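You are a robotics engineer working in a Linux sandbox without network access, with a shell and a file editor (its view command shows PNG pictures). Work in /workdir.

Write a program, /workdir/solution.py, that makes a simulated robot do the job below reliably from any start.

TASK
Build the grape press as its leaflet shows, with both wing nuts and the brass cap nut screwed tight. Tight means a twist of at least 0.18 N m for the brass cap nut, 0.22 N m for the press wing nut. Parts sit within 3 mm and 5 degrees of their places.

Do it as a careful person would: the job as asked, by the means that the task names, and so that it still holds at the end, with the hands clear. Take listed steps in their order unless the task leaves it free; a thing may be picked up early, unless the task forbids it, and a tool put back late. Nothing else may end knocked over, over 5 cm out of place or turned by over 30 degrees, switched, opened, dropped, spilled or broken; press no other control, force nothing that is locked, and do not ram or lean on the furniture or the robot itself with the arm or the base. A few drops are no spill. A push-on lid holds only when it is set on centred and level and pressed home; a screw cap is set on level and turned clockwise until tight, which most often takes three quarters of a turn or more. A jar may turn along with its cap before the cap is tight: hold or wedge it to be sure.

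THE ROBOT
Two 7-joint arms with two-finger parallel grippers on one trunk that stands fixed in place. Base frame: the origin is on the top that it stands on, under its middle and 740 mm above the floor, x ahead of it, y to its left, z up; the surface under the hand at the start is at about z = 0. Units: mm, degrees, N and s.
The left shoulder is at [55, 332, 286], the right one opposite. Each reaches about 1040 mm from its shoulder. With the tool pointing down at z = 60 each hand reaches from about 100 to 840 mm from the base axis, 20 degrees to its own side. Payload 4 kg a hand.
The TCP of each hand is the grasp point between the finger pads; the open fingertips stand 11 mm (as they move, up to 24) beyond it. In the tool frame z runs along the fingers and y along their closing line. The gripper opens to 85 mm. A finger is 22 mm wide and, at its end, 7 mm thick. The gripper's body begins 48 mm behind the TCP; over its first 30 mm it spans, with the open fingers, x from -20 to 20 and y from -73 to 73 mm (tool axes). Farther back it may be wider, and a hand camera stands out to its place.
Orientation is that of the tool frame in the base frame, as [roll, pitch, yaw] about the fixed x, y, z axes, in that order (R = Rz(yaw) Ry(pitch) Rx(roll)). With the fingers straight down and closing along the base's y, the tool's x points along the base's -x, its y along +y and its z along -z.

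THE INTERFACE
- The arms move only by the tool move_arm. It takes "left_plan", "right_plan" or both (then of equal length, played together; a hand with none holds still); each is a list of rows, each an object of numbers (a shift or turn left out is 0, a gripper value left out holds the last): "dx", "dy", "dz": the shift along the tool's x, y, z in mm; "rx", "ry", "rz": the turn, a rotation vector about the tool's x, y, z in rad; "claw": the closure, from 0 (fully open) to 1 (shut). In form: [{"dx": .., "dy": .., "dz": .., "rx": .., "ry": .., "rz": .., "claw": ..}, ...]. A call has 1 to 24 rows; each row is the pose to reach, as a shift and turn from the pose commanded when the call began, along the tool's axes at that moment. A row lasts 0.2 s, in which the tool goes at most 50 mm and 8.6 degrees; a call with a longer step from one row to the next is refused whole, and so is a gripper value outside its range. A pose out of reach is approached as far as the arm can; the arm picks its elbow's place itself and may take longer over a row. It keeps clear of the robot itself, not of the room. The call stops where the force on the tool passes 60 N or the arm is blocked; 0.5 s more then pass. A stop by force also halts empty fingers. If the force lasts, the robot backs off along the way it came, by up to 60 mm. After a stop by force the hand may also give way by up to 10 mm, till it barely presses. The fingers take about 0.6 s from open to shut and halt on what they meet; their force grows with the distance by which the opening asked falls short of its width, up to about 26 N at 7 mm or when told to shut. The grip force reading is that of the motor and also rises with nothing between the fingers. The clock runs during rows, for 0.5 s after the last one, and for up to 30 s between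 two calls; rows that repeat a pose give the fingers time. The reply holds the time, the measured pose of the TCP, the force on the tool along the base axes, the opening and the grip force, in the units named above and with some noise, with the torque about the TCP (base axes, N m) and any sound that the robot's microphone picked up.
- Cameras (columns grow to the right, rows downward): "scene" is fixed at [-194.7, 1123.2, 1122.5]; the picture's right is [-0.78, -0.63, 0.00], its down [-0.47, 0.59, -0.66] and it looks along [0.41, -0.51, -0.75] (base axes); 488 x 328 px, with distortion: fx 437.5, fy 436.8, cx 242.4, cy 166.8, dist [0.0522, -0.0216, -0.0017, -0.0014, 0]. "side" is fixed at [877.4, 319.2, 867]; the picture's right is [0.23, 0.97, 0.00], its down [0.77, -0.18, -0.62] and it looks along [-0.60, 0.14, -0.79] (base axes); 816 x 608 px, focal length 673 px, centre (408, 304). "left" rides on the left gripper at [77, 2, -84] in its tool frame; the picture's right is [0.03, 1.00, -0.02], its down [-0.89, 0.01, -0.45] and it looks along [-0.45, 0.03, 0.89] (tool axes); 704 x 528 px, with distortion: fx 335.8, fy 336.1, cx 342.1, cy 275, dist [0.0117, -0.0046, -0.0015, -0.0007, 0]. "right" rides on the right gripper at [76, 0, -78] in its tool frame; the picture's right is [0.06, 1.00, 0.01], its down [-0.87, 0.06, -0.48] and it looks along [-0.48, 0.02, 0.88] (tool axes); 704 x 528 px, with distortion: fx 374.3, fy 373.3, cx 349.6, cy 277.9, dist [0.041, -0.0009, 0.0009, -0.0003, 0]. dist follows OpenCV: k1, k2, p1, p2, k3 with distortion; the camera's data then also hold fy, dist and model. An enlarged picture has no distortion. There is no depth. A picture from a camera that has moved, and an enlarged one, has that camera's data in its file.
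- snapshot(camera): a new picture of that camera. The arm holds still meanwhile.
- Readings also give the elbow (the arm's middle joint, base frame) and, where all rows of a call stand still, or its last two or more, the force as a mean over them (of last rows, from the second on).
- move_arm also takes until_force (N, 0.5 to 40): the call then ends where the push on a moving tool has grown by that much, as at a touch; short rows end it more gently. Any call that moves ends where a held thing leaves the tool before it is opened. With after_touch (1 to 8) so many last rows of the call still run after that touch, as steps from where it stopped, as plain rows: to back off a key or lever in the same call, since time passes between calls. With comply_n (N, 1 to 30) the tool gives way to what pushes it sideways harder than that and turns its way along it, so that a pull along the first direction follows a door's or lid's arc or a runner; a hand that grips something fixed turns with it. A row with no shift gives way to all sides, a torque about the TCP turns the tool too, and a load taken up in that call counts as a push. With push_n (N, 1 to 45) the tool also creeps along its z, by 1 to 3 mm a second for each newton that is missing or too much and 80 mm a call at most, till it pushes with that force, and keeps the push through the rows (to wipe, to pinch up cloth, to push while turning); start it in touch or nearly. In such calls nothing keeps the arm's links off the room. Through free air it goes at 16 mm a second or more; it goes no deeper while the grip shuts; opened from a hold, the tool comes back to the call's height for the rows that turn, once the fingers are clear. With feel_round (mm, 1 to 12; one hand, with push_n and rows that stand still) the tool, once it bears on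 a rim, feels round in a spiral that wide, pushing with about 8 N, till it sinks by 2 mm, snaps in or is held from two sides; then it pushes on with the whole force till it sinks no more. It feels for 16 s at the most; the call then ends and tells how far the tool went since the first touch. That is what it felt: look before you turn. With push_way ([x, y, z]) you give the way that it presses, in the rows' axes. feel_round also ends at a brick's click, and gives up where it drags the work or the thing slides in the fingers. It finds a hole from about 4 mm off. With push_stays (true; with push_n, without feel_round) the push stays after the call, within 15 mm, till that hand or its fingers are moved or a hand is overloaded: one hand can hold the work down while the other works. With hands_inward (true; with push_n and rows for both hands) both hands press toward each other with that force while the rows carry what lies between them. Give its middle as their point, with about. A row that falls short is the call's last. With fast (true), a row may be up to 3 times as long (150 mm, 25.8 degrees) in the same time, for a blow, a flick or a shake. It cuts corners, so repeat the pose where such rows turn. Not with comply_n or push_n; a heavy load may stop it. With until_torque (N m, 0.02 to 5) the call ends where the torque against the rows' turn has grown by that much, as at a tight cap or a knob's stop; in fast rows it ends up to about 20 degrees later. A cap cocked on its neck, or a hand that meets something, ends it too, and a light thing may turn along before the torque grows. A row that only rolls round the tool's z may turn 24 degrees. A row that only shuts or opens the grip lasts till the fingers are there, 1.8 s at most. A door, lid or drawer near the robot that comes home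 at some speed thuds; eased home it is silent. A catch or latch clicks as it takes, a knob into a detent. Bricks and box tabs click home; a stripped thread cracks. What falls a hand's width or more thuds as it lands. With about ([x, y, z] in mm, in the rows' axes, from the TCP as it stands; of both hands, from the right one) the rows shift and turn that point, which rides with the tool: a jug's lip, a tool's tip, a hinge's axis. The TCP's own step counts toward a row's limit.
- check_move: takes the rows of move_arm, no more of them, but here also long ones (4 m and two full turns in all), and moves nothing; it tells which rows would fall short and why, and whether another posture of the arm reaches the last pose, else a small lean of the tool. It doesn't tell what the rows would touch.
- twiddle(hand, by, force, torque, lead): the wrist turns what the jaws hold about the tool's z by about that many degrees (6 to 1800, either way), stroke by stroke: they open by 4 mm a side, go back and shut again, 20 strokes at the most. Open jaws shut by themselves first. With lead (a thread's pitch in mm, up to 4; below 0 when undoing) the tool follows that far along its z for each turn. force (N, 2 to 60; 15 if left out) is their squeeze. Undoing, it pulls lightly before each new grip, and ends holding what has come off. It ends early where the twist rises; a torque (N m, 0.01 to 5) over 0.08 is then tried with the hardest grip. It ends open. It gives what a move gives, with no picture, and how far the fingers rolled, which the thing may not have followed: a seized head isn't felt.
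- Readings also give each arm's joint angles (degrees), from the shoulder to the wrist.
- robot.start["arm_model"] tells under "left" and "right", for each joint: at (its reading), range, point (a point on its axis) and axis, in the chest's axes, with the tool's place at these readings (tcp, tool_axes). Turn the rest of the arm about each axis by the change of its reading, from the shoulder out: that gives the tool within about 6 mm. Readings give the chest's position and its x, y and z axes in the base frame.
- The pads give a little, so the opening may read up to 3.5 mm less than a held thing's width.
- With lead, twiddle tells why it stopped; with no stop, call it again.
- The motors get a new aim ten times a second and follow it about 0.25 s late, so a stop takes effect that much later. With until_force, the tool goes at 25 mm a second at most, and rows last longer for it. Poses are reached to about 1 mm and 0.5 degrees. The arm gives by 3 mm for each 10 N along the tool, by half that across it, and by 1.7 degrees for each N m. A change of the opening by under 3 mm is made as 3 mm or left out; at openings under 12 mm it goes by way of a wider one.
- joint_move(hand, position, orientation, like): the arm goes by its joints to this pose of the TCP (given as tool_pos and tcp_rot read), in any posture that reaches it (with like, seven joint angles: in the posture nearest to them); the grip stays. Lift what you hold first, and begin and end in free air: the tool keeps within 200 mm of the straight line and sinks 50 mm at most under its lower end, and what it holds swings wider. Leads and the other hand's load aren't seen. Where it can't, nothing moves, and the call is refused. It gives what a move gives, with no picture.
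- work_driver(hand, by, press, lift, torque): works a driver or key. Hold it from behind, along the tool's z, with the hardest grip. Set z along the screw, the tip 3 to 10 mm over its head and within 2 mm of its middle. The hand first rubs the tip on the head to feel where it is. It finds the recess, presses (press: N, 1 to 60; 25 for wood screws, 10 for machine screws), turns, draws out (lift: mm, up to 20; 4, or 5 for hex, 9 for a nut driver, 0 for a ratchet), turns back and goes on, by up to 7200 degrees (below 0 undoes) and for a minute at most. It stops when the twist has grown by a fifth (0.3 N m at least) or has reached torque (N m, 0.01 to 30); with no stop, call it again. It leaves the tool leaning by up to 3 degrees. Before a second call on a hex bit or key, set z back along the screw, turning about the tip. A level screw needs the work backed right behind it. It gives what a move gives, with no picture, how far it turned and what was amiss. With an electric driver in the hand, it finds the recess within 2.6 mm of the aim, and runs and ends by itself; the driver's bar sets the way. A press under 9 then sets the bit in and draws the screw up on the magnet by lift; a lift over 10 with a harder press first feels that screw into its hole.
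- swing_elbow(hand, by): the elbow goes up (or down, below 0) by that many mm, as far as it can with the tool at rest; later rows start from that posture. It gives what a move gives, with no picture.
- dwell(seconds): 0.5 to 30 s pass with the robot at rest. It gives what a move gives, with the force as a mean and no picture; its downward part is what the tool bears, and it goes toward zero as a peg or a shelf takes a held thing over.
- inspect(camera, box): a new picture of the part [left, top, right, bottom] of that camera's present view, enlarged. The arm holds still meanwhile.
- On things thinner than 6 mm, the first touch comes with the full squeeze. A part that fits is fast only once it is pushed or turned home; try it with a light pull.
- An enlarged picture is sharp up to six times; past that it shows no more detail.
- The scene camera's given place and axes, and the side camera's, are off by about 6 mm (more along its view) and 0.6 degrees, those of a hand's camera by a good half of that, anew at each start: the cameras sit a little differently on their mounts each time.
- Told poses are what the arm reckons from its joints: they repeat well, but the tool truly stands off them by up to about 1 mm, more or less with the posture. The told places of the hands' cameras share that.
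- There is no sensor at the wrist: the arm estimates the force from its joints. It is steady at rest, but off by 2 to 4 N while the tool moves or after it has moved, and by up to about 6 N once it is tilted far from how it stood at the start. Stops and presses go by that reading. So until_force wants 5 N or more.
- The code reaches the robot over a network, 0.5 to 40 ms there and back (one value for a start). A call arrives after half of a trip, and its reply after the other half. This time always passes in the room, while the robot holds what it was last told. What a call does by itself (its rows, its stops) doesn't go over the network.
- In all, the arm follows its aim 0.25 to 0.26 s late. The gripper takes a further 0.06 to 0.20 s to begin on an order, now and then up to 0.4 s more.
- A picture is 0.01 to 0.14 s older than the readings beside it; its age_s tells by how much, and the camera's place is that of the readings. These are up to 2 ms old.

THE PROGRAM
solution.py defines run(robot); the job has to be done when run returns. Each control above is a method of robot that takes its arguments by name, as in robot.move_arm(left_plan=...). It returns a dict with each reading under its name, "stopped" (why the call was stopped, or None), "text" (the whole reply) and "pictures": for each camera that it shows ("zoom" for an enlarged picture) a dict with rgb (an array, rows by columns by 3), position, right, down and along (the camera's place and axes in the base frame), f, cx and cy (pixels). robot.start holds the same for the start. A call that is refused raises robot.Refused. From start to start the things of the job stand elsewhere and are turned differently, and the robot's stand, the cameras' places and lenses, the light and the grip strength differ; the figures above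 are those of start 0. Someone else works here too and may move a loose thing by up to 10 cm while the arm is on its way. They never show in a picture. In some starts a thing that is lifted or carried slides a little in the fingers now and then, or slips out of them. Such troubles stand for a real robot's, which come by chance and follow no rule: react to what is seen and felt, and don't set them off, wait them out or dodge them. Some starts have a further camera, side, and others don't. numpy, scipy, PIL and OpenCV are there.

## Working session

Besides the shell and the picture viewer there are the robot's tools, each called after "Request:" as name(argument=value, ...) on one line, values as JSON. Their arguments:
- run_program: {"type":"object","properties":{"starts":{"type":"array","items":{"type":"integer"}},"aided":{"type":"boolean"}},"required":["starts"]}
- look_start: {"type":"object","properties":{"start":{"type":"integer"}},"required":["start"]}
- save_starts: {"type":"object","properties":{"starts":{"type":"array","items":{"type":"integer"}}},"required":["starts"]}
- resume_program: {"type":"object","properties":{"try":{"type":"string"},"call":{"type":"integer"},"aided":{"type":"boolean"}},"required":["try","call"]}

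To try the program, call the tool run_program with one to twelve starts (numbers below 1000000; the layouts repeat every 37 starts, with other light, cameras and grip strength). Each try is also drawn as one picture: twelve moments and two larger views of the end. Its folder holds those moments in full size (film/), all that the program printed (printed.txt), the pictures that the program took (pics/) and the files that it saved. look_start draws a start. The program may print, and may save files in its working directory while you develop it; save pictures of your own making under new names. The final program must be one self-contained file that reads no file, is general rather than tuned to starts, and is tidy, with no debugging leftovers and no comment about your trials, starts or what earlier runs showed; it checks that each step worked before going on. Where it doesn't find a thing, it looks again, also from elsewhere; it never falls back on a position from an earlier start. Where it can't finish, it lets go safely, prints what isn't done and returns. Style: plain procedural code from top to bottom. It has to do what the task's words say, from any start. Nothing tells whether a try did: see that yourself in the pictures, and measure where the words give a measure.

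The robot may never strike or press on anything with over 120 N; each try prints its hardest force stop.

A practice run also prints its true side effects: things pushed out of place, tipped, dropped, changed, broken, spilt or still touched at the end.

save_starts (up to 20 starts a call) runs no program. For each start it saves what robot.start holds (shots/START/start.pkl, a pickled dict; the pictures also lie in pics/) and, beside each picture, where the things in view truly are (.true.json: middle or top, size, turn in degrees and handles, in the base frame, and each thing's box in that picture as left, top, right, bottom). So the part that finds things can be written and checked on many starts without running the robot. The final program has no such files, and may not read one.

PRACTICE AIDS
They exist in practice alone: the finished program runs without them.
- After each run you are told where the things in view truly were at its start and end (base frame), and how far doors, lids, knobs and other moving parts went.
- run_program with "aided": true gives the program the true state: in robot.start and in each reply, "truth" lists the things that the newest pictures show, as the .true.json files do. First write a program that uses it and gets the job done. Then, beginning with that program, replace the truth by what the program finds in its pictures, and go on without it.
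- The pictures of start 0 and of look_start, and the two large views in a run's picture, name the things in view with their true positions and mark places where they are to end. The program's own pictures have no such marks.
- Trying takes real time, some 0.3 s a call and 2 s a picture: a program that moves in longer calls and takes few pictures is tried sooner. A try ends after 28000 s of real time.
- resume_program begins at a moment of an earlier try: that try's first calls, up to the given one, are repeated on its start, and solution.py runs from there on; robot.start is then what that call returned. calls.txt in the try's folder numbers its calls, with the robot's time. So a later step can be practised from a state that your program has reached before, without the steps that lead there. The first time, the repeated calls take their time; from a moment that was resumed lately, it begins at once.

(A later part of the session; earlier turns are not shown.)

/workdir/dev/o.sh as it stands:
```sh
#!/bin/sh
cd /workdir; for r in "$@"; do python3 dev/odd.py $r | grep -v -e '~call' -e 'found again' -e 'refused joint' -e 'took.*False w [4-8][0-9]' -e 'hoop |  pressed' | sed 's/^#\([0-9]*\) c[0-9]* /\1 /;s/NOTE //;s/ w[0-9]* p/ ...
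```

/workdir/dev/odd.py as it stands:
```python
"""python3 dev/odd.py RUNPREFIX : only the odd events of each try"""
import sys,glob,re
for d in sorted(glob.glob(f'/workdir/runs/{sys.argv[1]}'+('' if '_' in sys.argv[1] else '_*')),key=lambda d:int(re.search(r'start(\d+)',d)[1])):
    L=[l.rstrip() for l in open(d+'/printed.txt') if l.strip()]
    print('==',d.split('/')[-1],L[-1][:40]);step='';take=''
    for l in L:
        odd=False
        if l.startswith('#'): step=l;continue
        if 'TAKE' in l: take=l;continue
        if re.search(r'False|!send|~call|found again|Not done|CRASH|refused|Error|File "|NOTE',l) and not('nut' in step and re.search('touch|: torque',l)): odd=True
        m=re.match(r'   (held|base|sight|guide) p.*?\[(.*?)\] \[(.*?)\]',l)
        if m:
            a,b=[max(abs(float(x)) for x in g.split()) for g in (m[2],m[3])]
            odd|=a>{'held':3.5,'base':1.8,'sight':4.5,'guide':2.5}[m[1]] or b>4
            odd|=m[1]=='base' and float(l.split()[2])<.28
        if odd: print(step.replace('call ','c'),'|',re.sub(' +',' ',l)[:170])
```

Request:
run_program(starts=[123,124,125,126,127,128,129,130,131,132,133,134])

```text
start 123: the program ran to its end; ended at 1627 s after 781 calls; force stops 0; side effects: none; picture: runs/054_start123/film.png
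truly, at the start (base frame, mm): grape press base middle [403.0, 314.0, 85.0], turned -117.0 degrees; strainer disc middle [287.0, 71.0, 6.0], turned -108.0 degrees; oak stave middle [701.0, 600.0, 51.0], turned -26.0 degrees; oak stave middle [686.0, 564.0, 51.0], turned -23.0 degrees; oak stave middle [670.0, 528.0, 51.0], turned -23.0 degrees; oak stave middle [655.0, 492.0, 51.0], turned -23.0 degrees; oak stave middle [640.0, 457.0, 51.0], turned -23.0 degrees; oak stave middle [645.0, 624.0, 51.0], turned -23.0 degrees; oak stave middle [630.0, 588.0, 51.0], turned 156.0 degrees; oak stave middle [614.0, 552.0, 51.0], turned -23.0 degrees; oak stave middle [599.0, 517.0, 51.0], turned -23.0 degrees; oak stave middle [567.0, 470.0, 51.0], turned -23.0 degrees; basket hoop middle [459.0, 109.0, 10.0], turned -91.0 degrees; press crossbar middle [406.0, 551.0, 42.0], turned -161.0 degrees; spindle handle middle [560.0, 273.0, 2.0], turned 95.0 degrees; thick washer middle [118.0, 149.0, -1.0], turned -176.0 degrees
truly, at the end (base frame, mm): grape press base middle [403.0, 314.0, 85.0], turned -117.0 degrees; strainer disc middle [411.0, 309.0, 34.0], turned -75.0 degrees; oak stave middle [403.0, 363.0, 69.0], turned 9.0 degrees; oak stave middle [436.0, 358.0, 69.0], turned -26.0 degrees; oak stave middle [358.0, 318.0, 69.0], turned -98.0 degrees; oak stave middle [465.0, 302.0, 69.0], turned 81.0 degrees; oak stave middle [450.0, 272.0, 69.0], turned 45.0 degrees; oak stave middle [420.0, 257.0, 69.0], turned 10.0 degrees; oak stave middle [387.0, 262.0, 69.0], turned 153.0 degrees; oak stave middle [364.0, 285.0, 69.0], turned -63.0 degrees; oak stave middle [459.0, 335.0, 69.0], turned 117.0 degrees; oak stave middle [374.0, 347.0, 69.0], turned 45.0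 degrees; basket hoop middle [413.0, 310.0, 119.0], turned 64.0 degrees; press crossbar middle [411.0, 310.0, 148.0], turned -117.0 degrees; spindle handle middle [412.0, 310.0, 181.0], turned 63.0 degrees; thick washer middle [455.0, 394.0, 162.0], turned 110.0 degrees

start 124: the program ran to its end; ended at 1552 s after 770 calls; force stops 0; side effects: none; picture: runs/054_start124/film.png
truly, at the start (base frame, mm): grape press base middle [382.0, 442.0, 97.0], turned -87.0 degrees; strainer disc middle [220.0, 246.0, 12.0], turned -17.0 degrees; oak stave middle [245.0, 703.0, 60.0], turned 82.0 degrees; oak stave middle [287.0, 697.0, 60.0], turned 82.0 degrees; oak stave middle [328.0, 691.0, 60.0], turned 82.0 degrees; oak stave middle [370.0, 685.0, 60.0], turned 82.0 degrees; oak stave middle [411.0, 679.0, 60.0], turned 82.0 degrees; oak stave middle [236.0, 638.0, 60.0], turned 82.0 degrees; oak stave middle [277.0, 632.0, 60.0], turned 82.0 degrees; oak stave middle [319.0, 626.0, 60.0], turned 82.0 degrees; oak stave middle [360.0, 620.0, 60.0], turned 82.0 degrees; oak stave middle [402.0, 614.0, 60.0], turned 82.0 degrees; basket hoop middle [497.0, 238.0, 16.0], turned 78.0 degrees; press crossbar middle [652.0, 668.0, 50.0], turned 70.0 degrees; spindle handle middle [524.0, 418.0, 7.0], turned 70.0 degrees; thick washer middle [337.0, 98.0, 4.0], turned 42.0 degrees
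truly, at the end (base frame, mm): grape press base middle [382.0, 442.0, 97.0], turned -87.0 degrees; strainer disc middle [393.0, 443.0, 42.0], turned 6.0 degrees; oak stave middle [337.0, 457.0, 80.0], turned -104.0 degrees; oak stave middle [397.0, 386.0, 80.0], turned -177.0 degrees; oak stave middle [362.0, 394.0, 80.0], turned 147.0 degrees; oak stave middle [425.0, 491.0, 80.0], turned -33.0 degrees; oak stave middle [430.0, 398.0, 80.0], turned 39.0 degrees; oak stave middle [449.0, 427.0, 80.0], turned 75.0 degrees; oak stave middle [390.0, 500.0, 80.0], turned -177.0 degrees; oak stave middle [339.0, 422.0, 80.0], turned -69.0 degrees; oak stave middle [447.0, 463.0, 80.0], turned 111.0 degrees; oak stave middle [356.0, 488.0, 80.0], turned 39.0 degrees; basket hoop middle [393.0, 443.0, 133.0], turned -86.0 degrees; press crossbar middle [394.0, 442.0, 165.0], turned -87.0 degrees; spindle handle middle [394.0, 442.0, 200.0], turned 93.0 degrees; thick washer middle [387.0, 544.0, 179.0], turned -115.0 degrees

start 125: the program ran to its end; ended at 1468 s after 730 calls; force stops 0; side effects: none; picture: runs/054_start125/film.png
truly, at the start (base frame, mm): grape press base middle [368.0, 127.0, 92.0], turned -126.0 degrees; strainer disc middle [303.0, -92.0, 7.0], turned 68.0 degrees; oak stave middle [659.0, 464.0, 54.0], turned 7.0 degrees; oak stave middle [664.0, 423.0, 54.0], turned 7.0 degrees; oak stave middle [669.0, 381.0, 54.0], turned 7.0 degrees; oak stave middle [671.0, 358.0, 54.0], turned -174.0 degrees; oak stave middle [679.0, 299.0, 54.0], turned 7.0 degrees; oak stave middle [594.0, 456.0, 54.0], turned 7.0 degrees; oak stave middle [599.0, 415.0, 54.0], turned 7.0 degrees; oak stave middle [604.0, 373.0,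 54.0], turned 7.0 degrees; oak stave middle [609.0, 332.0, 54.0], turned 7.0 degrees; oak stave middle [614.0, 291.0, 54.0], turned 7.0 degrees; basket hoop middle [149.0, 138.0, 11.0], turned 5.0 degrees; press crossbar middle [431.0, 351.0, 45.0], turned -33.0 degrees; spindle handle middle [578.0, 129.0, 2.0], turned 78.0 degrees; thick washer middle [139.0, -93.0, -1.0], turned 7.0 degrees
truly, at the end (base frame, mm): grape press base middle [368.0, 127.0, 92.0], turned -126.0 degrees; oak stave middle [432.0, 103.0, 74.0], turned 72.0 degrees; oak stave middle [322.0, 103.0, 74.0], turned -72.0 degrees; oak stave middle [342.0, 168.0, 74.0], turned -144.0 degrees; oak stave middle [410.0, 168.0, 74.0], turned -36.0 degrees; oak stave middle [343.0, 74.0, 74.0], turned -36.0 degrees; oak stave middle [377.0, 63.0, 74.0], turned 0.0 degrees; oak stave middle [411.0, 75.0, 74.0], turned 36.0 degrees; oak stave middle [431.0, 139.0, 74.0], turned -72.0 degrees; oak stave middle [376.0, 178.0, 74.0], turned 0.0 degrees; oak stave middle [322.0, 139.0, 74.0], turned -108.0 degrees; basket hoop middle [377.0, 121.0, 127.0], turned 54.0 degrees; press crossbar middle [377.0, 121.0, 159.0], turned 54.0 degrees; spindle handle middle [378.0, 121.0, 194.0], turned 54.0 degrees; thick washer middle [436.0, 204.0, 173.0], turned 91.0 degrees; thick washer middle [318.0, 39.0, 173.0], turned 148.0 degrees

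start 126: the program ran to its end; ended at 1570 s after 770 calls; force stops 0; side effects: none; picture: runs/054_start126/film.png
truly, at the start (base frame, mm): grape press base middle [336.0, 370.0, 90.0], turned -11.0 degrees; strainer disc middle [162.0, 186.0, 5.0], turned 85.0 degrees; oak stave middle [328.0, 583.0, 53.0], turned 76.0 degrees; oak stave middle [387.0, 570.0, 53.0], turned 75.0 degrees; oak stave middle [426.0, 562.0, 53.0], turned 77.0 degrees; oak stave middle [448.0, 552.0, 53.0], turned 76.0 degrees; oak stave middle [489.0, 542.0, 53.0], turned 76.0 degrees; oak stave middle [312.0, 520.0, 53.0], turned 76.0 degrees; oak stave middle [335.0, 515.0, 53.0], turned 78.0 degrees; oak stave middle [392.0, 499.0, 53.0], turned 76.0 degrees; oak stave middle [433.0, 489.0, 53.0], turned 76.0 degrees; oak stave middle [473.0, 479.0, 53.0], turned 76.0 degrees; basket hoop middle [415.0, 100.0, 10.0], turned 83.0 degrees; press crossbar middle [608.0, 507.0, 43.0], turned -111.0 degrees; spindle handle middle [508.0, 208.0, 0.0], turned 160.0 degrees; thick washer middle [145.0, 27.0, -3.0], turned -56.0 degrees
truly, at the end (base frame, mm): grape press base middle [336.0, 369.0, 90.0], turned -11.0 degrees; strainer disc middle [339.0, 379.0, 35.0], turned 164.0 degrees; oak stave middle [331.0, 436.0, 72.0], turned 7.0 degrees; oak stave middle [366.0, 430.0, 72.0], turned 151.0 degrees; oak stave middle [282.0, 391.0, 72.0], turned -100.0 degrees; oak stave middle [377.0, 337.0, 72.0], turned 43.0 degrees; oak stave middle [299.0, 421.0, 72.0], turned 43.0 degrees; oak stave middle [390.0, 403.0, 72.0], turned -65.0 degrees; oak stave middle [395.0, 369.0, 72.0], turned -101.0 degrees; oak stave middle [345.0, 323.0, 72.0],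 turned 6.0 degrees; oak stave middle [310.0, 330.0, 72.0], turned -30.0 degrees; oak stave middle [288.0, 355.0, 73.0], turned 115.0 degrees; basket hoop middle [339.0, 380.0, 126.0], turned 170.0 degrees; press crossbar middle [338.0, 379.0, 157.0], turned 169.0 degrees; spindle handle middle [337.0, 379.0, 192.0], turned 169.0 degrees; thick washer middle [437.0, 360.0, 171.0], turned 126.0 degrees

start 127: the program ran to its end; ended at 1736 s after 829 calls; force stops 0; side effects: none; picture: runs/054_start127/film.png
truly, at the start (base frame, mm): grape press base middle [380.0, 8.0, 86.0], turned -91.0 degrees; strainer disc middle [124.0, 25.0, 3.0], turned 66.0 degrees; oak stave middle [458.0, 425.0, 50.0], turned 40.0 degrees; oak stave middle [484.0, 394.0, 50.0], turned 40.0 degrees; oak stave middle [511.0, 363.0, 50.0], turned -141.0 degrees; oak stave middle [537.0, 332.0, 50.0], turned 40.0 degrees; oak stave middle [563.0, 301.0, 50.0], turned 40.0 degrees; oak stave middle [409.0, 383.0, 50.0], turned 40.0 degrees; oak stave middle [436.0, 352.0, 50.0], turned 40.0 degrees; oak stave middle [462.0, 321.0, 50.0], turned 40.0 degrees; oak stave middle [488.0, 290.0, 50.0], turned 40.0 degrees; oak stave middle [515.0, 259.0, 50.0], turned 40.0 degrees; basket hoop middle [487.0, -192.0, 8.0], turned -70.0 degrees; press crossbar middle [214.0, 212.0, 41.0], turned 23.0 degrees; spindle handle middle [546.0, 8.0, -1.0], turned 88.0 degrees; thick washer middle [357.0, -277.0, -4.0], turned -108.0 degrees
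truly, at the end (base frame, mm): grape press base middle [380.0, 8.0, 86.0], turned -91.0 degrees; strainer disc middle [389.0, 6.0, 32.0], turned -74.0 degrees; oak stave middle [391.0, 63.0, 69.0], turned -2.0 degrees; oak stave middle [336.0, -9.0, 69.0], turned -73.0 degrees; oak stave middle [422.0, -38.0, 69.0], turned 35.0 degrees; oak stave middle [443.0, 24.0, 69.0], turned -72.0 degrees; oak stave middle [337.0, 25.0, 69.0], turned -109.0 degrees; oak stave middle [389.0, -48.0, 69.0], turned -1.0 degrees; oak stave middle [443.0, -11.0, 69.0], turned 71.0 degrees; oak stave middle [356.0, -38.0, 69.0], turned -37.0 degrees; oak stave middle [423.0, 52.0, 69.0], turned -37.0 degrees; oak stave middle [358.0, 53.0, 69.0], turned 35.0 degrees; basket hoop middle [389.0, 5.0, 121.0], turned 88.0 degrees; press crossbar middle [389.0, 7.0, 152.0], turned 89.0 degrees; spindle handle middle [389.0, 6.0, 186.0], turned 89.0 degrees; thick washer middle [392.0, 106.0, 166.0], turned 170.0 degrees

start 128: the program ran to its end; ended at 1610 s after 770 calls; force stops 0; side effects: none; picture: runs/054_start128/film.png
truly, at the start (base frame, mm): grape press base middle [294.0, -93.0, 84.0], turned -90.0 degrees; strainer disc middle [-2.0, -141.0, 2.0], turned 116.0 degrees; oak stave middle [525.0, 197.0, 48.0], turned -52.0 degrees; oak stave middle [494.0, 172.0, 48.0], turned -52.0 degrees; oak stave middle [462.0, 147.0, 48.0], turned -52.0 degrees; oak stave middle [431.0, 122.0, 48.0], turned -52.0 degrees; oak stave middle [399.0, 97.0, 48.0], turned 131.0 degrees; oak stave middle [486.0, 247.0, 48.0], turned -55.0 degrees; oak stave middle [455.0, 222.0, 48.0], turned -52.0 degrees; oak stave middle [423.0, 197.0, 48.0], turned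 -52.0 degrees; oak stave middle [391.0, 172.0, 48.0], turned -52.0 degrees; oak stave middle [360.0, 147.0, 48.0], turned -52.0 degrees; basket hoop middle [396.0, -340.0, 6.0], turned 177.0 degrees; press crossbar middle [154.0, 172.0, 39.0], turned -149.0 degrees; spindle handle middle [485.0, -137.0, -3.0], turned 104.0 degrees; thick washer middle [212.0, -334.0, -6.0], turned -157.0 degrees
truly, at the end (base frame, mm): grape press base middle [294.0, -93.0, 84.0], turned -90.0 degrees; strainer disc middle [304.0, -93.0, 31.0], turned 16.0 degrees; oak stave middle [337.0, -138.0, 67.0], turned 36.0 degrees; oak stave middle [304.0, -149.0, 67.0], turned 0.0 degrees; oak stave middle [304.0, -37.0, 67.0], turned 0.0 degrees; oak stave middle [272.0, -138.0, 67.0], turned -37.0 degrees; oak stave middle [251.0, -76.0, 67.0], turned -108.0 degrees; oak stave middle [357.0, -110.0, 67.0], turned -108.0 degrees; oak stave middle [271.0, -49.0, 67.0], turned -143.0 degrees; oak stave middle [336.0, -48.0, 67.0], turned -36.0 degrees; oak stave middle [357.0, -76.0, 67.0], turned -72.0 degrees; oak stave middle [251.0, -110.0, 67.0], turned -72.0 degrees; basket hoop middle [304.0, -93.0, 118.0], turned 91.0 degrees; press crossbar middle [304.0, -94.0, 149.0], turned -90.0 degrees; spindle handle middle [304.0, -94.0, 183.0], turned -90.0 degrees; thick washer middle [304.0, -191.0, 163.0], turned 145.0 degrees

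start 129: the program ran to its end; ended at 998 s after 544 calls; force stops 0; side effects: none; picture: runs/054_start129/film.png
truly, at the start (base frame, mm): grape press base middle [231.0, -60.0, 94.0], turned 172.0 degrees; strainer disc middle [288.0, -215.0, 10.0], turned -106.0 degrees; oak stave middle [100.0, 192.0, 57.0], turned 108.0 degrees; oak stave middle [139.0, 205.0, 57.0], turned 108.0 degrees; oak stave middle [179.0, 217.0, 57.0], turned 108.0 degrees; oak stave middle [218.0, 230.0, 57.0], turned 108.0 degrees; oak stave middle [275.0, 246.0, 57.0], turned 106.0 degrees; oak stave middle [120.0, 130.0, 57.0], turned 108.0 degrees; oak stave middle [159.0, 143.0, 57.0], turned -72.0 degrees; oak stave middle [198.0, 155.0, 57.0], turned 111.0 degrees; oak stave middle [238.0, 168.0, 57.0], turned 105.0 degrees; oak stave middle [277.0, 180.0, 57.0], turned -71.0 degrees; basket hoop middle [465.0, -314.0, 14.0], turned -125.0 degrees; press crossbar middle [258.0, 343.0, 48.0], turned 172.0 degrees; spindle handle middle [426.0, -36.0, 5.0], turned -112.0 degrees; thick washer middle [457.0, -123.0, 2.0], turned -31.0 degrees
truly, at the end (base frame, mm): grape press base middle [231.0, -60.0, 94.0], turned 172.0 degrees; strainer disc middle [230.0, -71.0, 39.0], turned 176.0 degrees; oak stave middle [205.0, -122.0, 76.0], turned 154.0 degrees; oak stave middle [179.0, -98.0, 76.0], turned 119.0 degrees; oak stave middle [187.0, -31.0, 76.0], turned 46.0 degrees; oak stave middle [279.0, -43.0, 76.0], turned 118.0 degrees; oak stave middle [270.0, -110.0, 76.0], turned 46.0 degrees; oak stave middle [286.0, -78.0, 76.0], turned 82.0 degrees; oak stave middle [173.0, -64.0, 77.0], turned 83.0 degrees; oak stave middle [239.0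, -127.0, 76.0], turned -170.0 degrees; oak stave middle [219.0, -14.0, 76.0], turned 10.0 degrees; oak stave middle [254.0, -19.0, 76.0], turned 154.0 degrees; basket hoop middle [230.0, -70.0, 129.0], turned 172.0 degrees; press crossbar middle [258.0, 343.0, 48.0], turned 172.0 degrees; spindle handle middle [426.0, -36.0, 5.0], turned -112.0 degrees; thick washer middle [457.0, -123.0, 2.0], turned -31.0 degrees

start 130: the program ran to its end; ended at 1785 s after 815 calls; force stops 0; side effects: none; picture: runs/054_start130/film.png
truly, at the start (base frame, mm): grape press base middle [291.0, 84.0, 98.0], turned -102.0 degrees; strainer disc middle [366.0, -157.0, 10.0], turned -53.0 degrees; oak stave middle [646.0, 373.0, 59.0], turned -54.0 degrees; oak stave middle [611.0, 347.0, 59.0], turned -54.0 degrees; oak stave middle [576.0, 322.0, 59.0], turned -54.0 degrees; oak stave middle [541.0, 297.0, 59.0], turned -54.0 degrees; oak stave middle [505.0, 271.0, 59.0], turned -54.0 degrees; oak stave middle [607.0, 428.0, 59.0], turned -54.0 degrees; oak stave middle [571.0, 403.0, 59.0], turned -54.0 degrees; oak stave middle [536.0, 377.0, 59.0], turned -54.0 degrees; oak stave middle [501.0, 352.0, 59.0], turned -58.0 degrees; oak stave middle [465.0, 327.0, 59.0], turned -54.0 degrees; basket hoop middle [98.0, 144.0, 14.0], turned -79.0 degrees; press crossbar middle [267.0, 280.0, 50.0], turned 1.0 degrees; spindle handle middle [434.0, 90.0, 5.0], turned -109.0 degrees; thick washer middle [451.0, -253.0, 2.0], turned -97.0 degrees
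truly, at the end (base frame, mm): grape press base middle [291.0, 84.0, 98.0], turned -102.0 degrees; strainer disc middle [302.0, 81.0, 41.0], turned 135.0 degrees; oak stave middle [250.0, 111.0, 80.0], turned -120.0 degrees; oak stave middle [315.0, 140.0, 80.0], turned 168.0 degrees; oak stave middle [290.0, 22.0, 80.0], turned 168.0 degrees; oak stave middle [257.0, 41.0, 80.0], turned 132.0 degrees; oak stave middle [347.0, 121.0, 80.0], turned -48.0 degrees; oak stave middle [278.0, 136.0, 80.0], turned 24.0 degrees; oak stave middle [242.0, 75.0, 80.0], turned 97.0 degrees; oak stave middle [326.0, 26.0, 80.0], turned -156.0 degrees; oak stave middle [354.0, 52.0, 80.0], turned 60.0 degrees; oak stave middle [362.0, 87.0, 80.0], turned 96.0 degrees; basket hoop middle [302.0, 81.0, 136.0], turned -102.0 degrees; press crossbar middle [302.0, 81.0, 169.0], turned 78.0 degrees; spindle handle middle [301.0, 81.0, 205.0], turned -101.0 degrees; thick washer middle [280.0, -22.0, 184.0], turned -40.0 degrees

start 131: the program ran to its end; ended at 1812 s after 850 calls; force stops 0; side effects: none; picture: runs/054_start131/film.png
truly, at the start (base frame, mm): grape press base middle [347.0, 117.0, 82.0], turned -85.0 degrees; strainer disc middle [238.0, -86.0, 2.0], turned 173.0 degrees; oak stave middle [310.0, 348.0, 47.0], turned 108.0 degrees; oak stave middle [348.0, 360.0, 47.0], turned 108.0 degrees; oak stave middle [385.0, 373.0, 47.0], turned 108.0 degrees; oak stave middle [423.0, 385.0, 47.0], turned -72.0 degrees; oak stave middle [460.0, 397.0, 47.0], turned 108.0 degrees; oak stave middle [329.0, 289.0, 47.0], turned 108.0 degrees; oak stave middle [367.0, 301.0, 47.0], turned 108.0 degrees; oak stave middle [404.0, 314.0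, 47.0], turned 105.0 degrees; oak stave middle [442.0, 326.0, 47.0], turned 108.0 degrees; oak stave middle [480.0, 338.0, 47.0], turned 108.0 degrees; basket hoop middle [431.0, -136.0, 6.0], turned -76.0 degrees; press crossbar middle [531.0, 239.0, 38.0], turned -117.0 degrees; spindle handle middle [495.0, 30.0, -3.0], turned 89.0 degrees; thick washer middle [72.0, 89.0, -5.0], turned 137.0 degrees
truly, at the end (base frame, mm): grape press base middle [347.0, 116.0, 82.0], turned -85.0 degrees; strainer disc middle [358.0, 118.0, 30.0], turned -161.0 degrees; oak stave middle [307.0, 96.0, 66.0], turned -67.0 degrees; oak stave middle [385.0, 164.0, 66.0], turned -31.0 degrees; oak stave middle [407.0, 139.0, 66.0], turned 113.0 degrees; oak stave middle [329.0, 71.0, 66.0], turned -31.0 degrees; oak stave middle [353.0, 171.0, 66.0], turned 5.0 degrees; oak stave middle [362.0, 63.0, 66.0], turned -175.0 degrees; oak stave middle [410.0, 105.0, 66.0], turned -103.0 degrees; oak stave middle [393.0, 77.0, 66.0], turned 41.0 degrees; oak stave middle [321.0, 158.0, 66.0], turned 41.0 degrees; oak stave middle [304.0, 129.0, 66.0], turned 77.0 degrees; basket hoop middle [357.0, 117.0, 116.0], turned 94.0 degrees; press crossbar middle [357.0, 117.0, 146.0], turned 95.0 degrees; spindle handle middle [356.0, 117.0, 180.0], turned -85.0 degrees; thick washer middle [349.0, 212.0, 160.0], turned -88.0 degrees

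start 132: the program ran to its end; ended at 1709 s after 777 calls; force stops 0; side effects: none; picture: runs/054_start132/film.png
truly, at the start (base frame, mm): grape press base middle [221.0, -53.0, 90.0], turned -86.0 degrees; strainer disc middle [329.0, -237.0, 4.0], turned 107.0 degrees; oak stave middle [180.0, 208.0, 53.0], turned 105.0 degrees; oak stave middle [222.0, 217.0, 53.0], turned -75.0 degrees; oak stave middle [263.0, 225.0, 53.0], turned 102.0 degrees; oak stave middle [304.0, 234.0, 53.0], turned 102.0 degrees; oak stave middle [346.0, 242.0, 53.0], turned 102.0 degrees; oak stave middle [194.0, 143.0, 53.0], turned 102.0 degrees; oak stave middle [235.0, 152.0, 53.0], turned 102.0 degrees; oak stave middle [276.0, 160.0, 53.0], turned 102.0 degrees; oak stave middle [318.0, 169.0, 53.0], turned 102.0 degrees; oak stave middle [359.0, 177.0, 53.0], turned 102.0 degrees; basket hoop middle [532.0, -241.0, 9.0], turned -68.0 degrees; press crossbar middle [459.0, 130.0, 43.0], turned -78.0 degrees; spindle handle middle [568.0, -58.0, -1.0], turned -75.0 degrees; thick washer middle [417.0, -392.0, -4.0], turned 52.0 degrees
truly, at the end (base frame, mm): grape press base middle [221.0, -53.0, 90.0], turned -86.0 degrees; strainer disc middle [233.0, -52.0, 35.0], turned 113.0 degrees; oak stave middle [227.0, 6.0, 73.0], turned 4.0 degrees; oak stave middle [285.0, -30.0, 73.0], turned 113.0 degrees; oak stave middle [177.0, -74.0, 73.0], turned 112.0 degrees; oak stave middle [262.0, -3.0, 73.0], turned -32.0 degrees; oak stave middle [236.0, -111.0, 73.0], turned 4.0 degrees; oak stave middle [201.0, -101.0, 73.0], turned 148.0 degrees; oak stave middle [194.0, -8.0, 73.0], turned 40.0 degrees; oak stave middle [288.0, -66.0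, 73.0], turned 76.0 degrees; oak stave middle [269.0, -97.0, 73.0], turned -140.0 degrees; oak stave middle [175.0, -39.0, 73.0], turned 76.0 degrees; basket hoop middle [231.0, -52.0, 127.0], turned 95.0 degrees; press crossbar middle [232.0, -52.0, 159.0], turned 94.0 degrees; spindle handle middle [231.0, -52.0, 194.0], turned 94.0 degrees; thick washer middle [224.0, 50.0, 173.0], turned 97.0 degrees

start 133: the program ran to its end; ended at 1752 s after 816 calls; force stops 0; side effects: none; picture: runs/054_start133/film.png
truly, at the start (base frame, mm): grape press base middle [284.0, -11.0, 91.0], turned -91.0 degrees; strainer disc middle [295.0, -253.0, 10.0], turned 141.0 degrees; oak stave middle [522.0, 334.0, 55.0], turned 35.0 degrees; oak stave middle [545.0, 302.0, 55.0], turned -146.0 degrees; oak stave middle [568.0, 269.0, 55.0], turned 35.0 degrees; oak stave middle [590.0, 237.0, 55.0], turned 35.0 degrees; oak stave middle [613.0, 204.0, 55.0], turned 35.0 degrees; oak stave middle [471.0, 299.0, 55.0], turned 35.0 degrees; oak stave middle [494.0, 266.0, 55.0], turned -148.0 degrees; oak stave middle [516.0, 234.0, 55.0], turned 35.0 degrees; oak stave middle [539.0, 201.0, 55.0], turned 32.0 degrees; oak stave middle [561.0, 169.0, 55.0], turned 35.0 degrees; basket hoop middle [453.0, -216.0, 14.0], turned 180.0 degrees; press crossbar middle [314.0, 228.0, 46.0], turned -31.0 degrees; spindle handle middle [462.0, 36.0, 5.0], turned 96.0 degrees; thick washer middle [153.0, -181.0, 2.0], turned -89.0 degrees
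truly, at the end (base frame, mm): grape press base middle [285.0, -11.0, 91.0], turned -91.0 degrees; strainer disc middle [295.0, -11.0, 38.0], turned -28.0 degrees; oak stave middle [346.0, -29.0, 74.0], turned -109.0 degrees; oak stave middle [326.0, -56.0, 74.0], turned 35.0 degrees; oak stave middle [243.0, 7.0, 74.0], turned 71.0 degrees; oak stave middle [264.0, 34.0, 74.0], turned -145.0 degrees; oak stave middle [347.0, 5.0, 74.0], turned 106.0 degrees; oak stave middle [293.0, -65.0, 74.0], turned -1.0 degrees; oak stave middle [242.0, -27.0, 74.0], turned -73.0 degrees; oak stave middle [328.0, 32.0, 74.0], turned -38.0 degrees; oak stave middle [262.0, -55.0, 74.0], turned -38.0 degrees; oak stave middle [296.0, 44.0, 74.0], turned 179.0 degrees; basket hoop middle [295.0, -11.0, 124.0], turned 88.0 degrees; press crossbar middle [295.0, -11.0, 155.0], turned 88.0 degrees; spindle handle middle [294.0, -10.0, 188.0], turned 88.0 degrees; thick washer middle [293.0, -107.0, 168.0], turned -153.0 degrees

start 134: the program ran to its end; ended at 1512 s after 724 calls; force stops 0; side effects: none; picture: runs/054_start134/film.png
truly, at the start (base frame, mm): grape press base middle [369.0, -4.0, 99.0], turned -106.0 degrees; strainer disc middle [102.0, -186.0, 9.0], turned 19.0 degrees; oak stave middle [276.0, 298.0, 59.0], turned 65.0 degrees; oak stave middle [300.0, 289.0, 59.0], turned 65.0 degrees; oak stave middle [356.0, 261.0, 59.0], turned -115.0 degrees; oak stave middle [396.0, 243.0, 59.0], turned 65.0 degrees; oak stave middle [436.0, 224.0, 59.0], turned 65.0 degrees; oak stave middle [247.0, 236.0, 59.0], turned 65.0 degrees; oak stave middle [287.0, 217.0, 59.0], turned 65.0 degrees; oak stave middle [327.0, 199.0, 59.0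], turned -118.0 degrees; oak stave middle [367.0, 180.0, 59.0], turned 65.0 degrees; oak stave middle [407.0, 162.0, 59.0], turned 65.0 degrees; basket hoop middle [448.0, -264.0, 14.0], turned -105.0 degrees; press crossbar middle [623.0, 184.0, 50.0], turned -33.0 degrees; spindle handle middle [517.0, -147.0, 4.0], turned -50.0 degrees; thick washer middle [229.0, -302.0, 1.0], turned 157.0 degrees
truly, at the end (base frame, mm): grape press base middle [369.0, -4.0, 99.0], turned -106.0 degrees; strainer disc middle [380.0, -7.0, 41.0], turned -177.0 degrees; oak stave middle [427.0, 30.0, 80.0], turned -52.0 degrees; oak stave middle [396.0, 51.0, 80.0], turned -16.0 degrees; oak stave middle [329.0, 26.0, 80.0], turned 56.0 degrees; oak stave middle [430.0, -42.0, 80.0], turned 56.0 degrees; oak stave middle [363.0, -66.0, 80.0], turned 163.0 degrees; oak stave middle [400.0, -64.0, 80.0], turned 20.0 degrees; oak stave middle [359.0, 50.0, 80.0], turned -160.0 degrees; oak stave middle [319.0, -10.0, 80.0], turned -88.0 degrees; oak stave middle [440.0, -5.0, 80.0], turned -88.0 degrees; oak stave middle [332.0, -45.0, 80.0], turned 128.0 degrees; basket hoop middle [380.0, -7.0, 136.0], turned -107.0 degrees; press crossbar middle [380.0, -8.0, 170.0], turned 74.0 degrees; spindle handle middle [380.0, -7.0, 207.0], turned -106.0 degrees; thick washer middle [409.0, 95.0, 185.0], turned 48.0 degrees
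```

```bash
cd /workdir; grep -H "Not done\|CRASH" runs/054_*/printed.txt; dev/o.sh 054 | cut -c1-170 | head -70; sed -n '/^#11 /,$p' runs/054_start129/printed.txt | cut -c1-220 | grep -v '^ *$'
```

```text
runs/054_start127/printed.txt:Not done, as the cap nut is out of reach. Still to be fitted: cap nut
runs/054_start129/printed.txt:Not done, as the hoop could not be fitted. Still to be fitted: crossbar, hoop, handle, wing nut, wing nut, washer, washer, cap nut
runs/054_start131/printed.txt:Not done, as the cap nut is out of reach. Still to be fitted: cap nut
== 054_start123 [t1627 p192] END
11 hoop | left 24 until_force row 22: touch (366.0 334.6 142.6 y63.0 l2.6)
15 wing nut | base p124 0.69 sh 0.82 [1.9 0.5 0.1] [-0. 0. -0.]
17 handle | left 8 row 3: the held thing left the tool (559.7 272.1 164.4 y-84.9 l0.2)
17 handle | sight p162 False 0.01 sh 1.00 [ -6.2 -12.1 0. ] [ 0. -0. -12.5]
17 handle | [t1159 p166] search [560. 273.] p163 0.01 [562 269 2] L0
17 handle | [t1234 p173] search [560. 273.] p166 0.43 [622 279 1] L0 p170 0.51 [622 280 3] L0
17 handle | [t1234 p173] DRAG cost 71 tilt 0 [622. 280. 3.] [588. 373. 3.]
17 handle | [t1284 p176] search [588. 373.] p173 0.55 [589 373 2] L0
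18 cap nut | guide p182 0.38 sh 1.00 [-3.3 0.8 1.4] [ 0. 0.2 -2. ]
18 cap nut | guide p184 0.50 sh 1.00 [-2.7 0.6 2.3] [-0. -0.1 0. ]
== 054_start124 [t1552 p180] END
2 stave | left 6 row 4: the held thing left the tool (278.5 632.1 252.5 y171.6 l0.2)
4 stave | held p59 0.60 sh 0.82 [ 0.6 0.3 -4.8] [ 0.1 -0.9 0.2] w -0.1
7 stave | held p77 0.51 sh 0.82 [ 0.3 0.4 -3.6] [ 0.2 -0.6 0.4] w -0.1
18 cap nut | guide p170 0.34 sh 1.00 [-3.1 2. 1.3] [ 0.1 0.2 -0. ]
18 cap nut | guide p172 0.43 sh 1.00 [-2.4 1.5 2.6] [0. 0. 0.]
== 054_start125 [t1468 p186] END
== 054_start126 [t1570 p189] END
== 054_start127 [t1736 p200] END
1 stave | held p44 0.60 sh 0.91 [ 0.5 -0.8 -3.6] [-0.8 -0.1 -0.1] w 0.3
6 stave | left 4 row 4: the held thing left the tool (485.0 393.6 138.5 y40.6 l0.6)
9 stave | held p95 0.51 sh 1.00 [-0.6 0.6 -4.9] [ 0.2 -0.5 -0.7] w -0.0
11 hoop | base p105 0.50 sh 0.42 [ 0.4 1.9 -0.2] [0. 0. 0.1]
12 crossbar | right 4 row 4: the held thing left the tool (213.6 212.6 99.1 y22.2 l0.3)
12 crossbar | held p117 0.45 sh 0.79 [ 0.3 0.5 -7.7] [ 0.1 0.4 -0.1] w 0.2
14 washer | base p127 0.50 sh 0.33 [-2.1 0.5 -0.4] [0. 0. 0.4]
15 wing nut | held p135 0.67 sh 0.96 [-0.7 0.2 -0.1] [ 0.2 0.4 -6.1] w -0.3
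18 cap nut | tight False None
18 cap nut | sight p189 False 0.33 sh 1.00 [-0.2 -0.3 -0. ] [ 2.2 -0.2 0.1]
18 cap nut | [t1656 p193] search [ 271. -248.] p190 0.01 [ 268 -247 1] L0
18 cap nut | [t1726 p200] search [390. 6.] p193 0.42/0.5 [299 13 22] L83 p197 0.44/0.7 [295 12 8] L90
18 cap nut | Not done, as the cap nut is out of reach. Still to be fitted: cap nut
== 054_start128 [t1610 p183] END
11 hoop | sight p104 True 0.66 sh 0.99 [ 0.1 0.1 -1.2] [ -0.1 -0.1 -179.6]
16 wing nut | base p150 0.59 sh 0.77 [-1.3 2.3 0.1] [-0. 0. -0.]
== 054_start129 [t998 p143] END
4 stave | held p58 0.60 sh 1.00 [-2. -0.2 -4.4] [-0. 0.6 0.4] w -0.1
11 hoop | sight p102 True 0.58 sh 0.93 [ 1.2 -0.1 -0.8] [ 0.1 0.6 60. ]
11 hoop | sight p104 True 0.60 sh 0.99 [ 0.2 -0. 0.1] [ -0.1 0.1 -60.2]
11 hoop | sight p108 True 0.59 sh 0.91 [ 0.8 0.2 -0.4] [-0.2 0.4 65.3]
11 hoop | sight p110 True 0.62 sh 0.98 [ 0.2 -0.1 0.1] [ 0. 0.2 -67. ]
11 hoop | sight p114 True 0.59 sh 0.90 [ 0.1 0.2 -0.2] [-0.5 0.1 61.1]
11 hoop | sight p116 True 0.61 sh 0.98 [0.2 0. 0.1] [ -0. 0.1 -61.5]
11 hoop | sight p120 True 0.60 sh 0.91 [ 0.2 0.6 -0.4] [ 0. -0.1 61.3]
11 hoop | sight p122 True 0.62 sh 0.98 [-0.2 -0.1 0.2] [ 0. 0.1 -62. ]
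11 hoop | sight p126 True 0.59 sh 0.92 [ 0.8 -0.6 -0. ] [-0.1 0.2 65.1]
11 hoop | sight p128 True 0.62 sh 0.98 [0.3 0.2 0. ] [ -0. 0.1 -66.4]
11 hoop | sight p132 True 0.59 sh 0.93 [ 0.3 -0.3 -0.1] [-0.2 0.3 71.3]
11 hoop | sight p134 True 0.63 sh 0.99 [ 0.3 -0.2 0.4] [ 0.1 0.2 -72. ]
11 hoop | sight p135 True 0.58 sh 0.99 [ 0. -0.1 -0.4] [ -0.3 -0.1 107.9]
11 hoop | sight p136 True 0.62 sh 0.99 [-0.2 0.2 0.1] [-0. -0.1 72.5]
11 hoop | sight p140 True 0.59 sh 0.93 [ 0.5 0.3 -0.2] [-0. 0.2 69.3]
11 hoop | sight p142 True 0.62 sh 0.99 [-0.1 -0. 0.1] [ 0. 0.1 -70.4]
11 hoop | Not done, as the hoop could not be fitted. Still to be fitted: crossbar, hoop, handle, wing nut, wing nut, washer, washer, cap nut
== 054_start130 [t1785 p196] END
3 stave | held p54 0.62 sh 0.93 [ -0.1 -0.5 -10.3] [-0.2 0.1 0. ] w 0.1
7 stave | held p78 0.55 sh 0.93 [ -1.5 -0.6 -12.5] [-0.2 0.5 0.2] w 0.1
14 washer | took t781.8 False w 14.6 0.1 [-0.1, 0.5, -1.6]
14 washer | sight p119 False 0.09 sh 1.00 [-11.7 11.7 0.2] [ 0. -0. -0.]
14 washer | [t825 p123] search [ 450. -253.] p120 0.01 [ 453 -253 1] L0
14 washer | [t918 p130] search [ 450. -253.] p123 0.65 [ 494 -284 1] L0 p127 0.76 [ 495 -283 2] L0
18 cap nut | guide p186 0.33 sh 1.00 [ 2.3 -2.6 1.8] [-0.1 -0. 0. ]
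== 054_start131 [t1812 p209] END
1 stave | base p40 0.53 sh 0.43 [-2.4 -1.3 -0.5] [0. 0. 0.]
1 stave | base p44 0.54 sh 0.67 [ 2. 0.5 -0.2] [ 0. 0. -0.1]
13 washer | right 4 row 4: the held thing left the tool (134.2 78.2 57.4 y9.7 l0.1)
13 washer | right 4 row 4: the held thing left the tool (133.2 79.6 56.6 y10.1 l0.1)
14 washer | took t764.9 False w 13.0 0.0 [1.4, 0.0, -0.7]
14 washer | sight p126 False 0.01 sh 1.00 [-2.2 -0.3 0.1] [-0. 0. -0.]
#11 call 342 hoop
[t624 w735 p96] TAKE hoop (465.4 -314.1 -2.4 y55.6 l0.0) right cost 0.3 w 5 tilt 0 (416.5 -280.7 37.6 y55.6 l0.0) -> (237.1 -12.1 152.6 y-7.5 l0.0)
   sight p96 True 0.70 sh 1.00 [-0.1  0.8 -0. ] [ 0.  -0.  -0.1]
   guide p97 0.70 sh 0.78 [0.1 0.1 0. ] [-0.1 -0.  -0. ]
   took t639.8 True w -0.1 27.7 [-1.8, 0.6, 0.3]
   base p98 0.52 sh 0.44 [-0.  -0.1 -0.1] [ 0.   0.  -0.1]
   held p100 0.53 sh 0.73 [ 0.2  0.3 -0.4] [ 0.8 -0.1  0.1] w -0.1
   pressed p101 0.54 [1.8 0.6 0.5] [ 0.4 -0.3 -0.3] w 5.3
   sight p102 True 0.58 sh 0.93 [ 1.2 -0.1 -0.8] [ 0.1  0.6 60. ]
   base p103 0.52 sh 0.44 [ 0.   0.  -0.2] [-0.   0.  -0.1]
[t679 w824 p104] TAKE hoop (231.5 -70.4 112.6 y52.5 l0.2) right cost 0.0 w 5 tilt 0 (184.6 -34.2 152.7 y52.5 l0.2) -> (237.2 -12.2 152.3 y-7.7 l0.0)
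   sight p104 True 0.60 sh 0.99 [ 0.2 -0.   0.1] [ -0.1   0.1 -60.2]
   took t686.1 False w 80.2 0.1 [-1.1, 0.8, -0.1]
[t686 w829 p105] TAKE hoop (231.6 -70.3 112.8 y-7.7 l0.3) right cost 0.0 w 5 tilt 0 (239.8 -11.4 152.6 y-7.7 l0.3) -> (237.2 -12.2 152.3 y-7.7 l0.0)
   sight p105 True 0.57 sh 1.00 [ 0.1  0.  -0.1] [-0.2 -0.2 -0.4]
   guide p106 0.55 sh 0.75 [-0.4  0.2 -0.4] [0.1 0.  0. ]
   took t700.7 True w -0.1 28.3 [-0.5, 1.4, -0.5]
   pressed p107 0.53 [0.8 0.8 0.6] [ 0.1 -0.5 -0.1] w 4.8
   sight p108 True 0.59 sh 0.91 [ 0.8  0.2 -0.4] [-0.2  0.4 65.3]
   base p109 0.52 sh 0.44 [-0.2 -0.1 -0.1] [0. 0. 0.]
[t727 w899 p110] TAKE hoop (231.3 -70.4 112.6 y57.9 l0.2) right cost 0.1 w 5 tilt 0 (181.2 -38.8 152.6 y57.9 l0.2) -> (237.0 -12.2 152.2 y-7.6 l0.0)
   sight p110 True 0.62 sh 0.98 [ 0.2 -0.1  0.1] [  0.    0.2 -67. ]
   took t734.2 False w 80.0 0.0 [-0.5, 0.2, 0.5]
[t734 w905 p111] TAKE hoop (231.4 -70.3 112.6 y-9.1 l0.3) right cost 0.0 w 5 tilt 0 (241.0 -11.6 152.4 y-9.1 l0.3) -> (237.0 -12.2 152.2 y-7.6 l0.0)
   sight p111 True 0.58 sh 1.00 [-0.1  0.1 -0.3] [-0.1 -0.2  0.9]
   guide p112 0.55 sh 0.75 [-0.2  0.   0.1] [0. 0. 0.]
   took t748.6 True w -0.1 28.1 [-0.7, 0.5, -0.2]
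   pressed p113 0.51 [-0.9  0.7  0.3] [ 0.2 -0.1  0.5] w 4.8
   sight p114 True 0.59 sh 0.90 [ 0.1  0.2 -0.2] [-0.5  0.1 61.1]
   base p115 0.54 sh 0.46 [ 0.1 -0.1  0. ] [0. 0. 0.]
[t775 w976 p116] TAKE hoop (228.4 -70.0 112.2 y53.9 l0.2) right cost 0.0 w 5 tilt 0 (180.5 -34.9 152.0 y53.9 l0.2) -> (237.1 -12.3 152.2 y-7.6 l0.0)
   sight p116 True 0.61 sh 0.98 [0.2 0.  0.1] [ -0.    0.1 -61.5]
   took t782.2 False w 80.2 0.0 [-0.3, 1.2, 0.3]
[t782 w981 p117] TAKE hoop (228.5 -69.8 112.3 y-7.6 l0.2) right cost 0.0 w 5 tilt 0 (236.3 -10.9 152.1 y-7.6 l0.2) -> (237.1 -12.3 152.2 y-7.6 l0.0)
   sight p117 True 0.58 sh 1.00 [ 0.  -0.2 -0.1] [-0.2 -0.1  0.8]
   guide p118 0.55 sh 0.75 [-0.2  0.   0.1] [0.1 0.  0. ]
   took t796.8 True w -0.1 28.0 [-1.7, 1.0, 0.7]
   pressed p119 0.54 [1.  0.9 0.4] [ 0.2 -0.3 -0.5] w 4.8
   sight p120 True 0.60 sh 0.91 [ 0.2  0.6 -0.4] [ 0.  -0.1 61.3]
   base p121 0.53 sh 0.46 [-0.1  0.4 -0. ] [ 0.  0. -0.]
[t823 w1053 p122] TAKE hoop (229.4 -70.2 112.3 y54.3 l0.4) right cost 0.0 w 5 tilt 0 (181.1 -35.4 152.0 y54.3 l0.4) -> (237.1 -11.9 152.2 y-7.6 l0.0)
   sight p122 True 0.62 sh 0.98 [-0.2 -0.1  0.2] [  0.    0.1 -62. ]
   took t830.2 False w 80.2 0.0 [-0.7, 0.9, -0.4]
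[t830 w1059 p123] TAKE hoop (229.5 -70.4 112.5 y-7.7 l0.3) right cost 0.0 w 5 tilt 0 (237.3 -11.5 152.3 y-7.7 l0.3) -> (237.1 -11.9 152.2 y-7.6 l0.0)
   sight p123 True 0.59 sh 1.00 [ 0.2  0.1 -0.1] [-0.2 -0.2  0.8]
   guide p124 0.53 sh 0.76 [-0.2 -0.1 -0.3] [ 0.1  0.  -0. ]
   took t844.5 True w -0.1 27.5 [-1.0, 0.7, 0.7]
   pressed p125 0.52 [0.2 0.2 0.4] [-0.2 -0.1 -0.1] w 4.8
   sight p126 True 0.59 sh 0.92 [ 0.8 -0.6 -0. ] [-0.1  0.2 65.1]
   base p127 0.52 sh 0.46 [ 0.2 -0.5  0. ] [0. 0. 0.]
[t870 w1126 p128] TAKE hoop (229.6 -71.0 112.5 y57.5 l0.2) right cost 0.1 w 5 tilt 0 (179.7 -39.0 152.5 y57.5 l0.2) -> (237.2 -12.5 152.2 y-7.6 l0.0)
   sight p128 True 0.62 sh 0.98 [0.3 0.2 0. ] [ -0.    0.1 -66.4]
   took t877.8 False w 80.0 0.1 [-0.6, 0.1, -0.1]
[t878 w1132 p129] TAKE hoop (229.6 -70.7 112.5 y-8.9 l0.3) right cost 0.0 w 5 tilt 0 (238.9 -12.0 152.3 y-8.9 l0.3) -> (237.2 -12.5 152.2 y-7.6 l0.0)
   sight p129 True 0.60 sh 1.00 [-0.1 -0.1 -0. ] [-0.1 -0.2  0.8]
   guide p130 0.54 sh 0.76 [-0.2  0.3 -0.2] [ 0.1 -0.   0.1]
   took t892.6 True w -0.1 28.0 [-1.3, 1.2, -0.1]
   pressed p131 0.52 [0.5 0.7 0.1] [-0.  -0.1 -0.1] w 4.8
   sight p132 True 0.59 sh 0.93 [ 0.3 -0.3 -0.1] [-0.2  0.3 71.3]
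   base p133 0.53 sh 0.46 [-0.2  0.3  0. ] [-0.  0. -0.]
[t919 w1203 p134] TAKE hoop (229.9 -71.0 112.3 y63.5 l0.2) right cost 0.7 w 5 tilt 0 (176.9 -44.4 152.3 y63.5 l0.2) -> (237.0 -12.2 152.2 y-7.6 l0.0)
   sight p134 True 0.63 sh 0.99 [ 0.3 -0.2  0.4] [  0.1   0.2 -72. ]
   took t926.3 False w 80.2 0.1 [-0.8, 0.3, 0.4]
[t926 w1208 p135] TAKE hoop (230.2 -70.7 112.7 y-8.5 l0.3) right cost 0.0 w 5 tilt 0 (239.1 -12.0 152.5 y-8.5 l0.3) -> (237.0 -12.2 152.2 y-7.6 l0.0)
   sight p135 True 0.58 sh 0.99 [ 0.  -0.1 -0.4] [ -0.3  -0.1 107.9]
   took t933.1 False w 80.2 0.0 [-1.1, 0.1, 0.1]
[t933 w1214 p136] TAKE hoop (230.2 -70.8 112.3 y-80.6 l0.3) right cost 1.4 w 5 tilt -10 (288.4 -59.4 153.5 y-80.6 l10.2) -> (235.5 -12.0 153.5 y-7.6 l10.0)
   sight p136 True 0.62 sh 0.99 [-0.2  0.2  0.1] [-0.  -0.1 72.5]
   took t940.6 False w 80.2 0.1 [-1.4, 0.0, -0.1]
[t941 w1220 p137] TAKE hoop (230.4 -70.6 112.4 y-8.1 l0.3) right cost 0.0 w 5 tilt 0 (238.7 -11.7 152.1 y-8.1 l0.3) -> (237.0 -12.2 152.2 y-7.6 l0.0)
   sight p137 True 0.58 sh 1.00 [-0.2 -0.2 -0. ] [-0.1  0.  -0. ]
   guide p138 0.53 sh 0.75 [-0.2  0.  -0.3] [ 0.1 -0.   0.1]
   took t956.3 True w -0.1 27.4 [-2.9, 1.9, 1.1]
   pressed p139 0.53 [0.4 0.3 0.3] [-0.1 -0.1 -0.1] w 4.8
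   sight p140 True 0.59 sh 0.93 [ 0.5  0.3 -0.2] [-0.   0.2 69.3]
   base p141 0.51 sh 0.46 [-0.3  0.2 -0.1] [-0. -0.  0.]
[t982 w1291 p142] TAKE hoop (229.9 -70.3 112.4 y61.8 l0.2) right cost 0.6 w 5 tilt 0 (177.7 -42.2 152.4 y61.8 l0.2) -> (236.8 -12.0 152.1 y-7.6 l0.0)
   sight p142 True 0.62 sh 0.99 [-0.1 -0.   0.1] [  0.    0.1 -70.4]
   took t990.3 False w 80.2 0.1 [-1.0, 0.2, 0.2]
Not done, as the hoop could not be fitted. Still to be fitted: crossbar, hoop, handle, wing nut, wing nut, washer, washer, cap nut
[t998 w1301 p143] END
```

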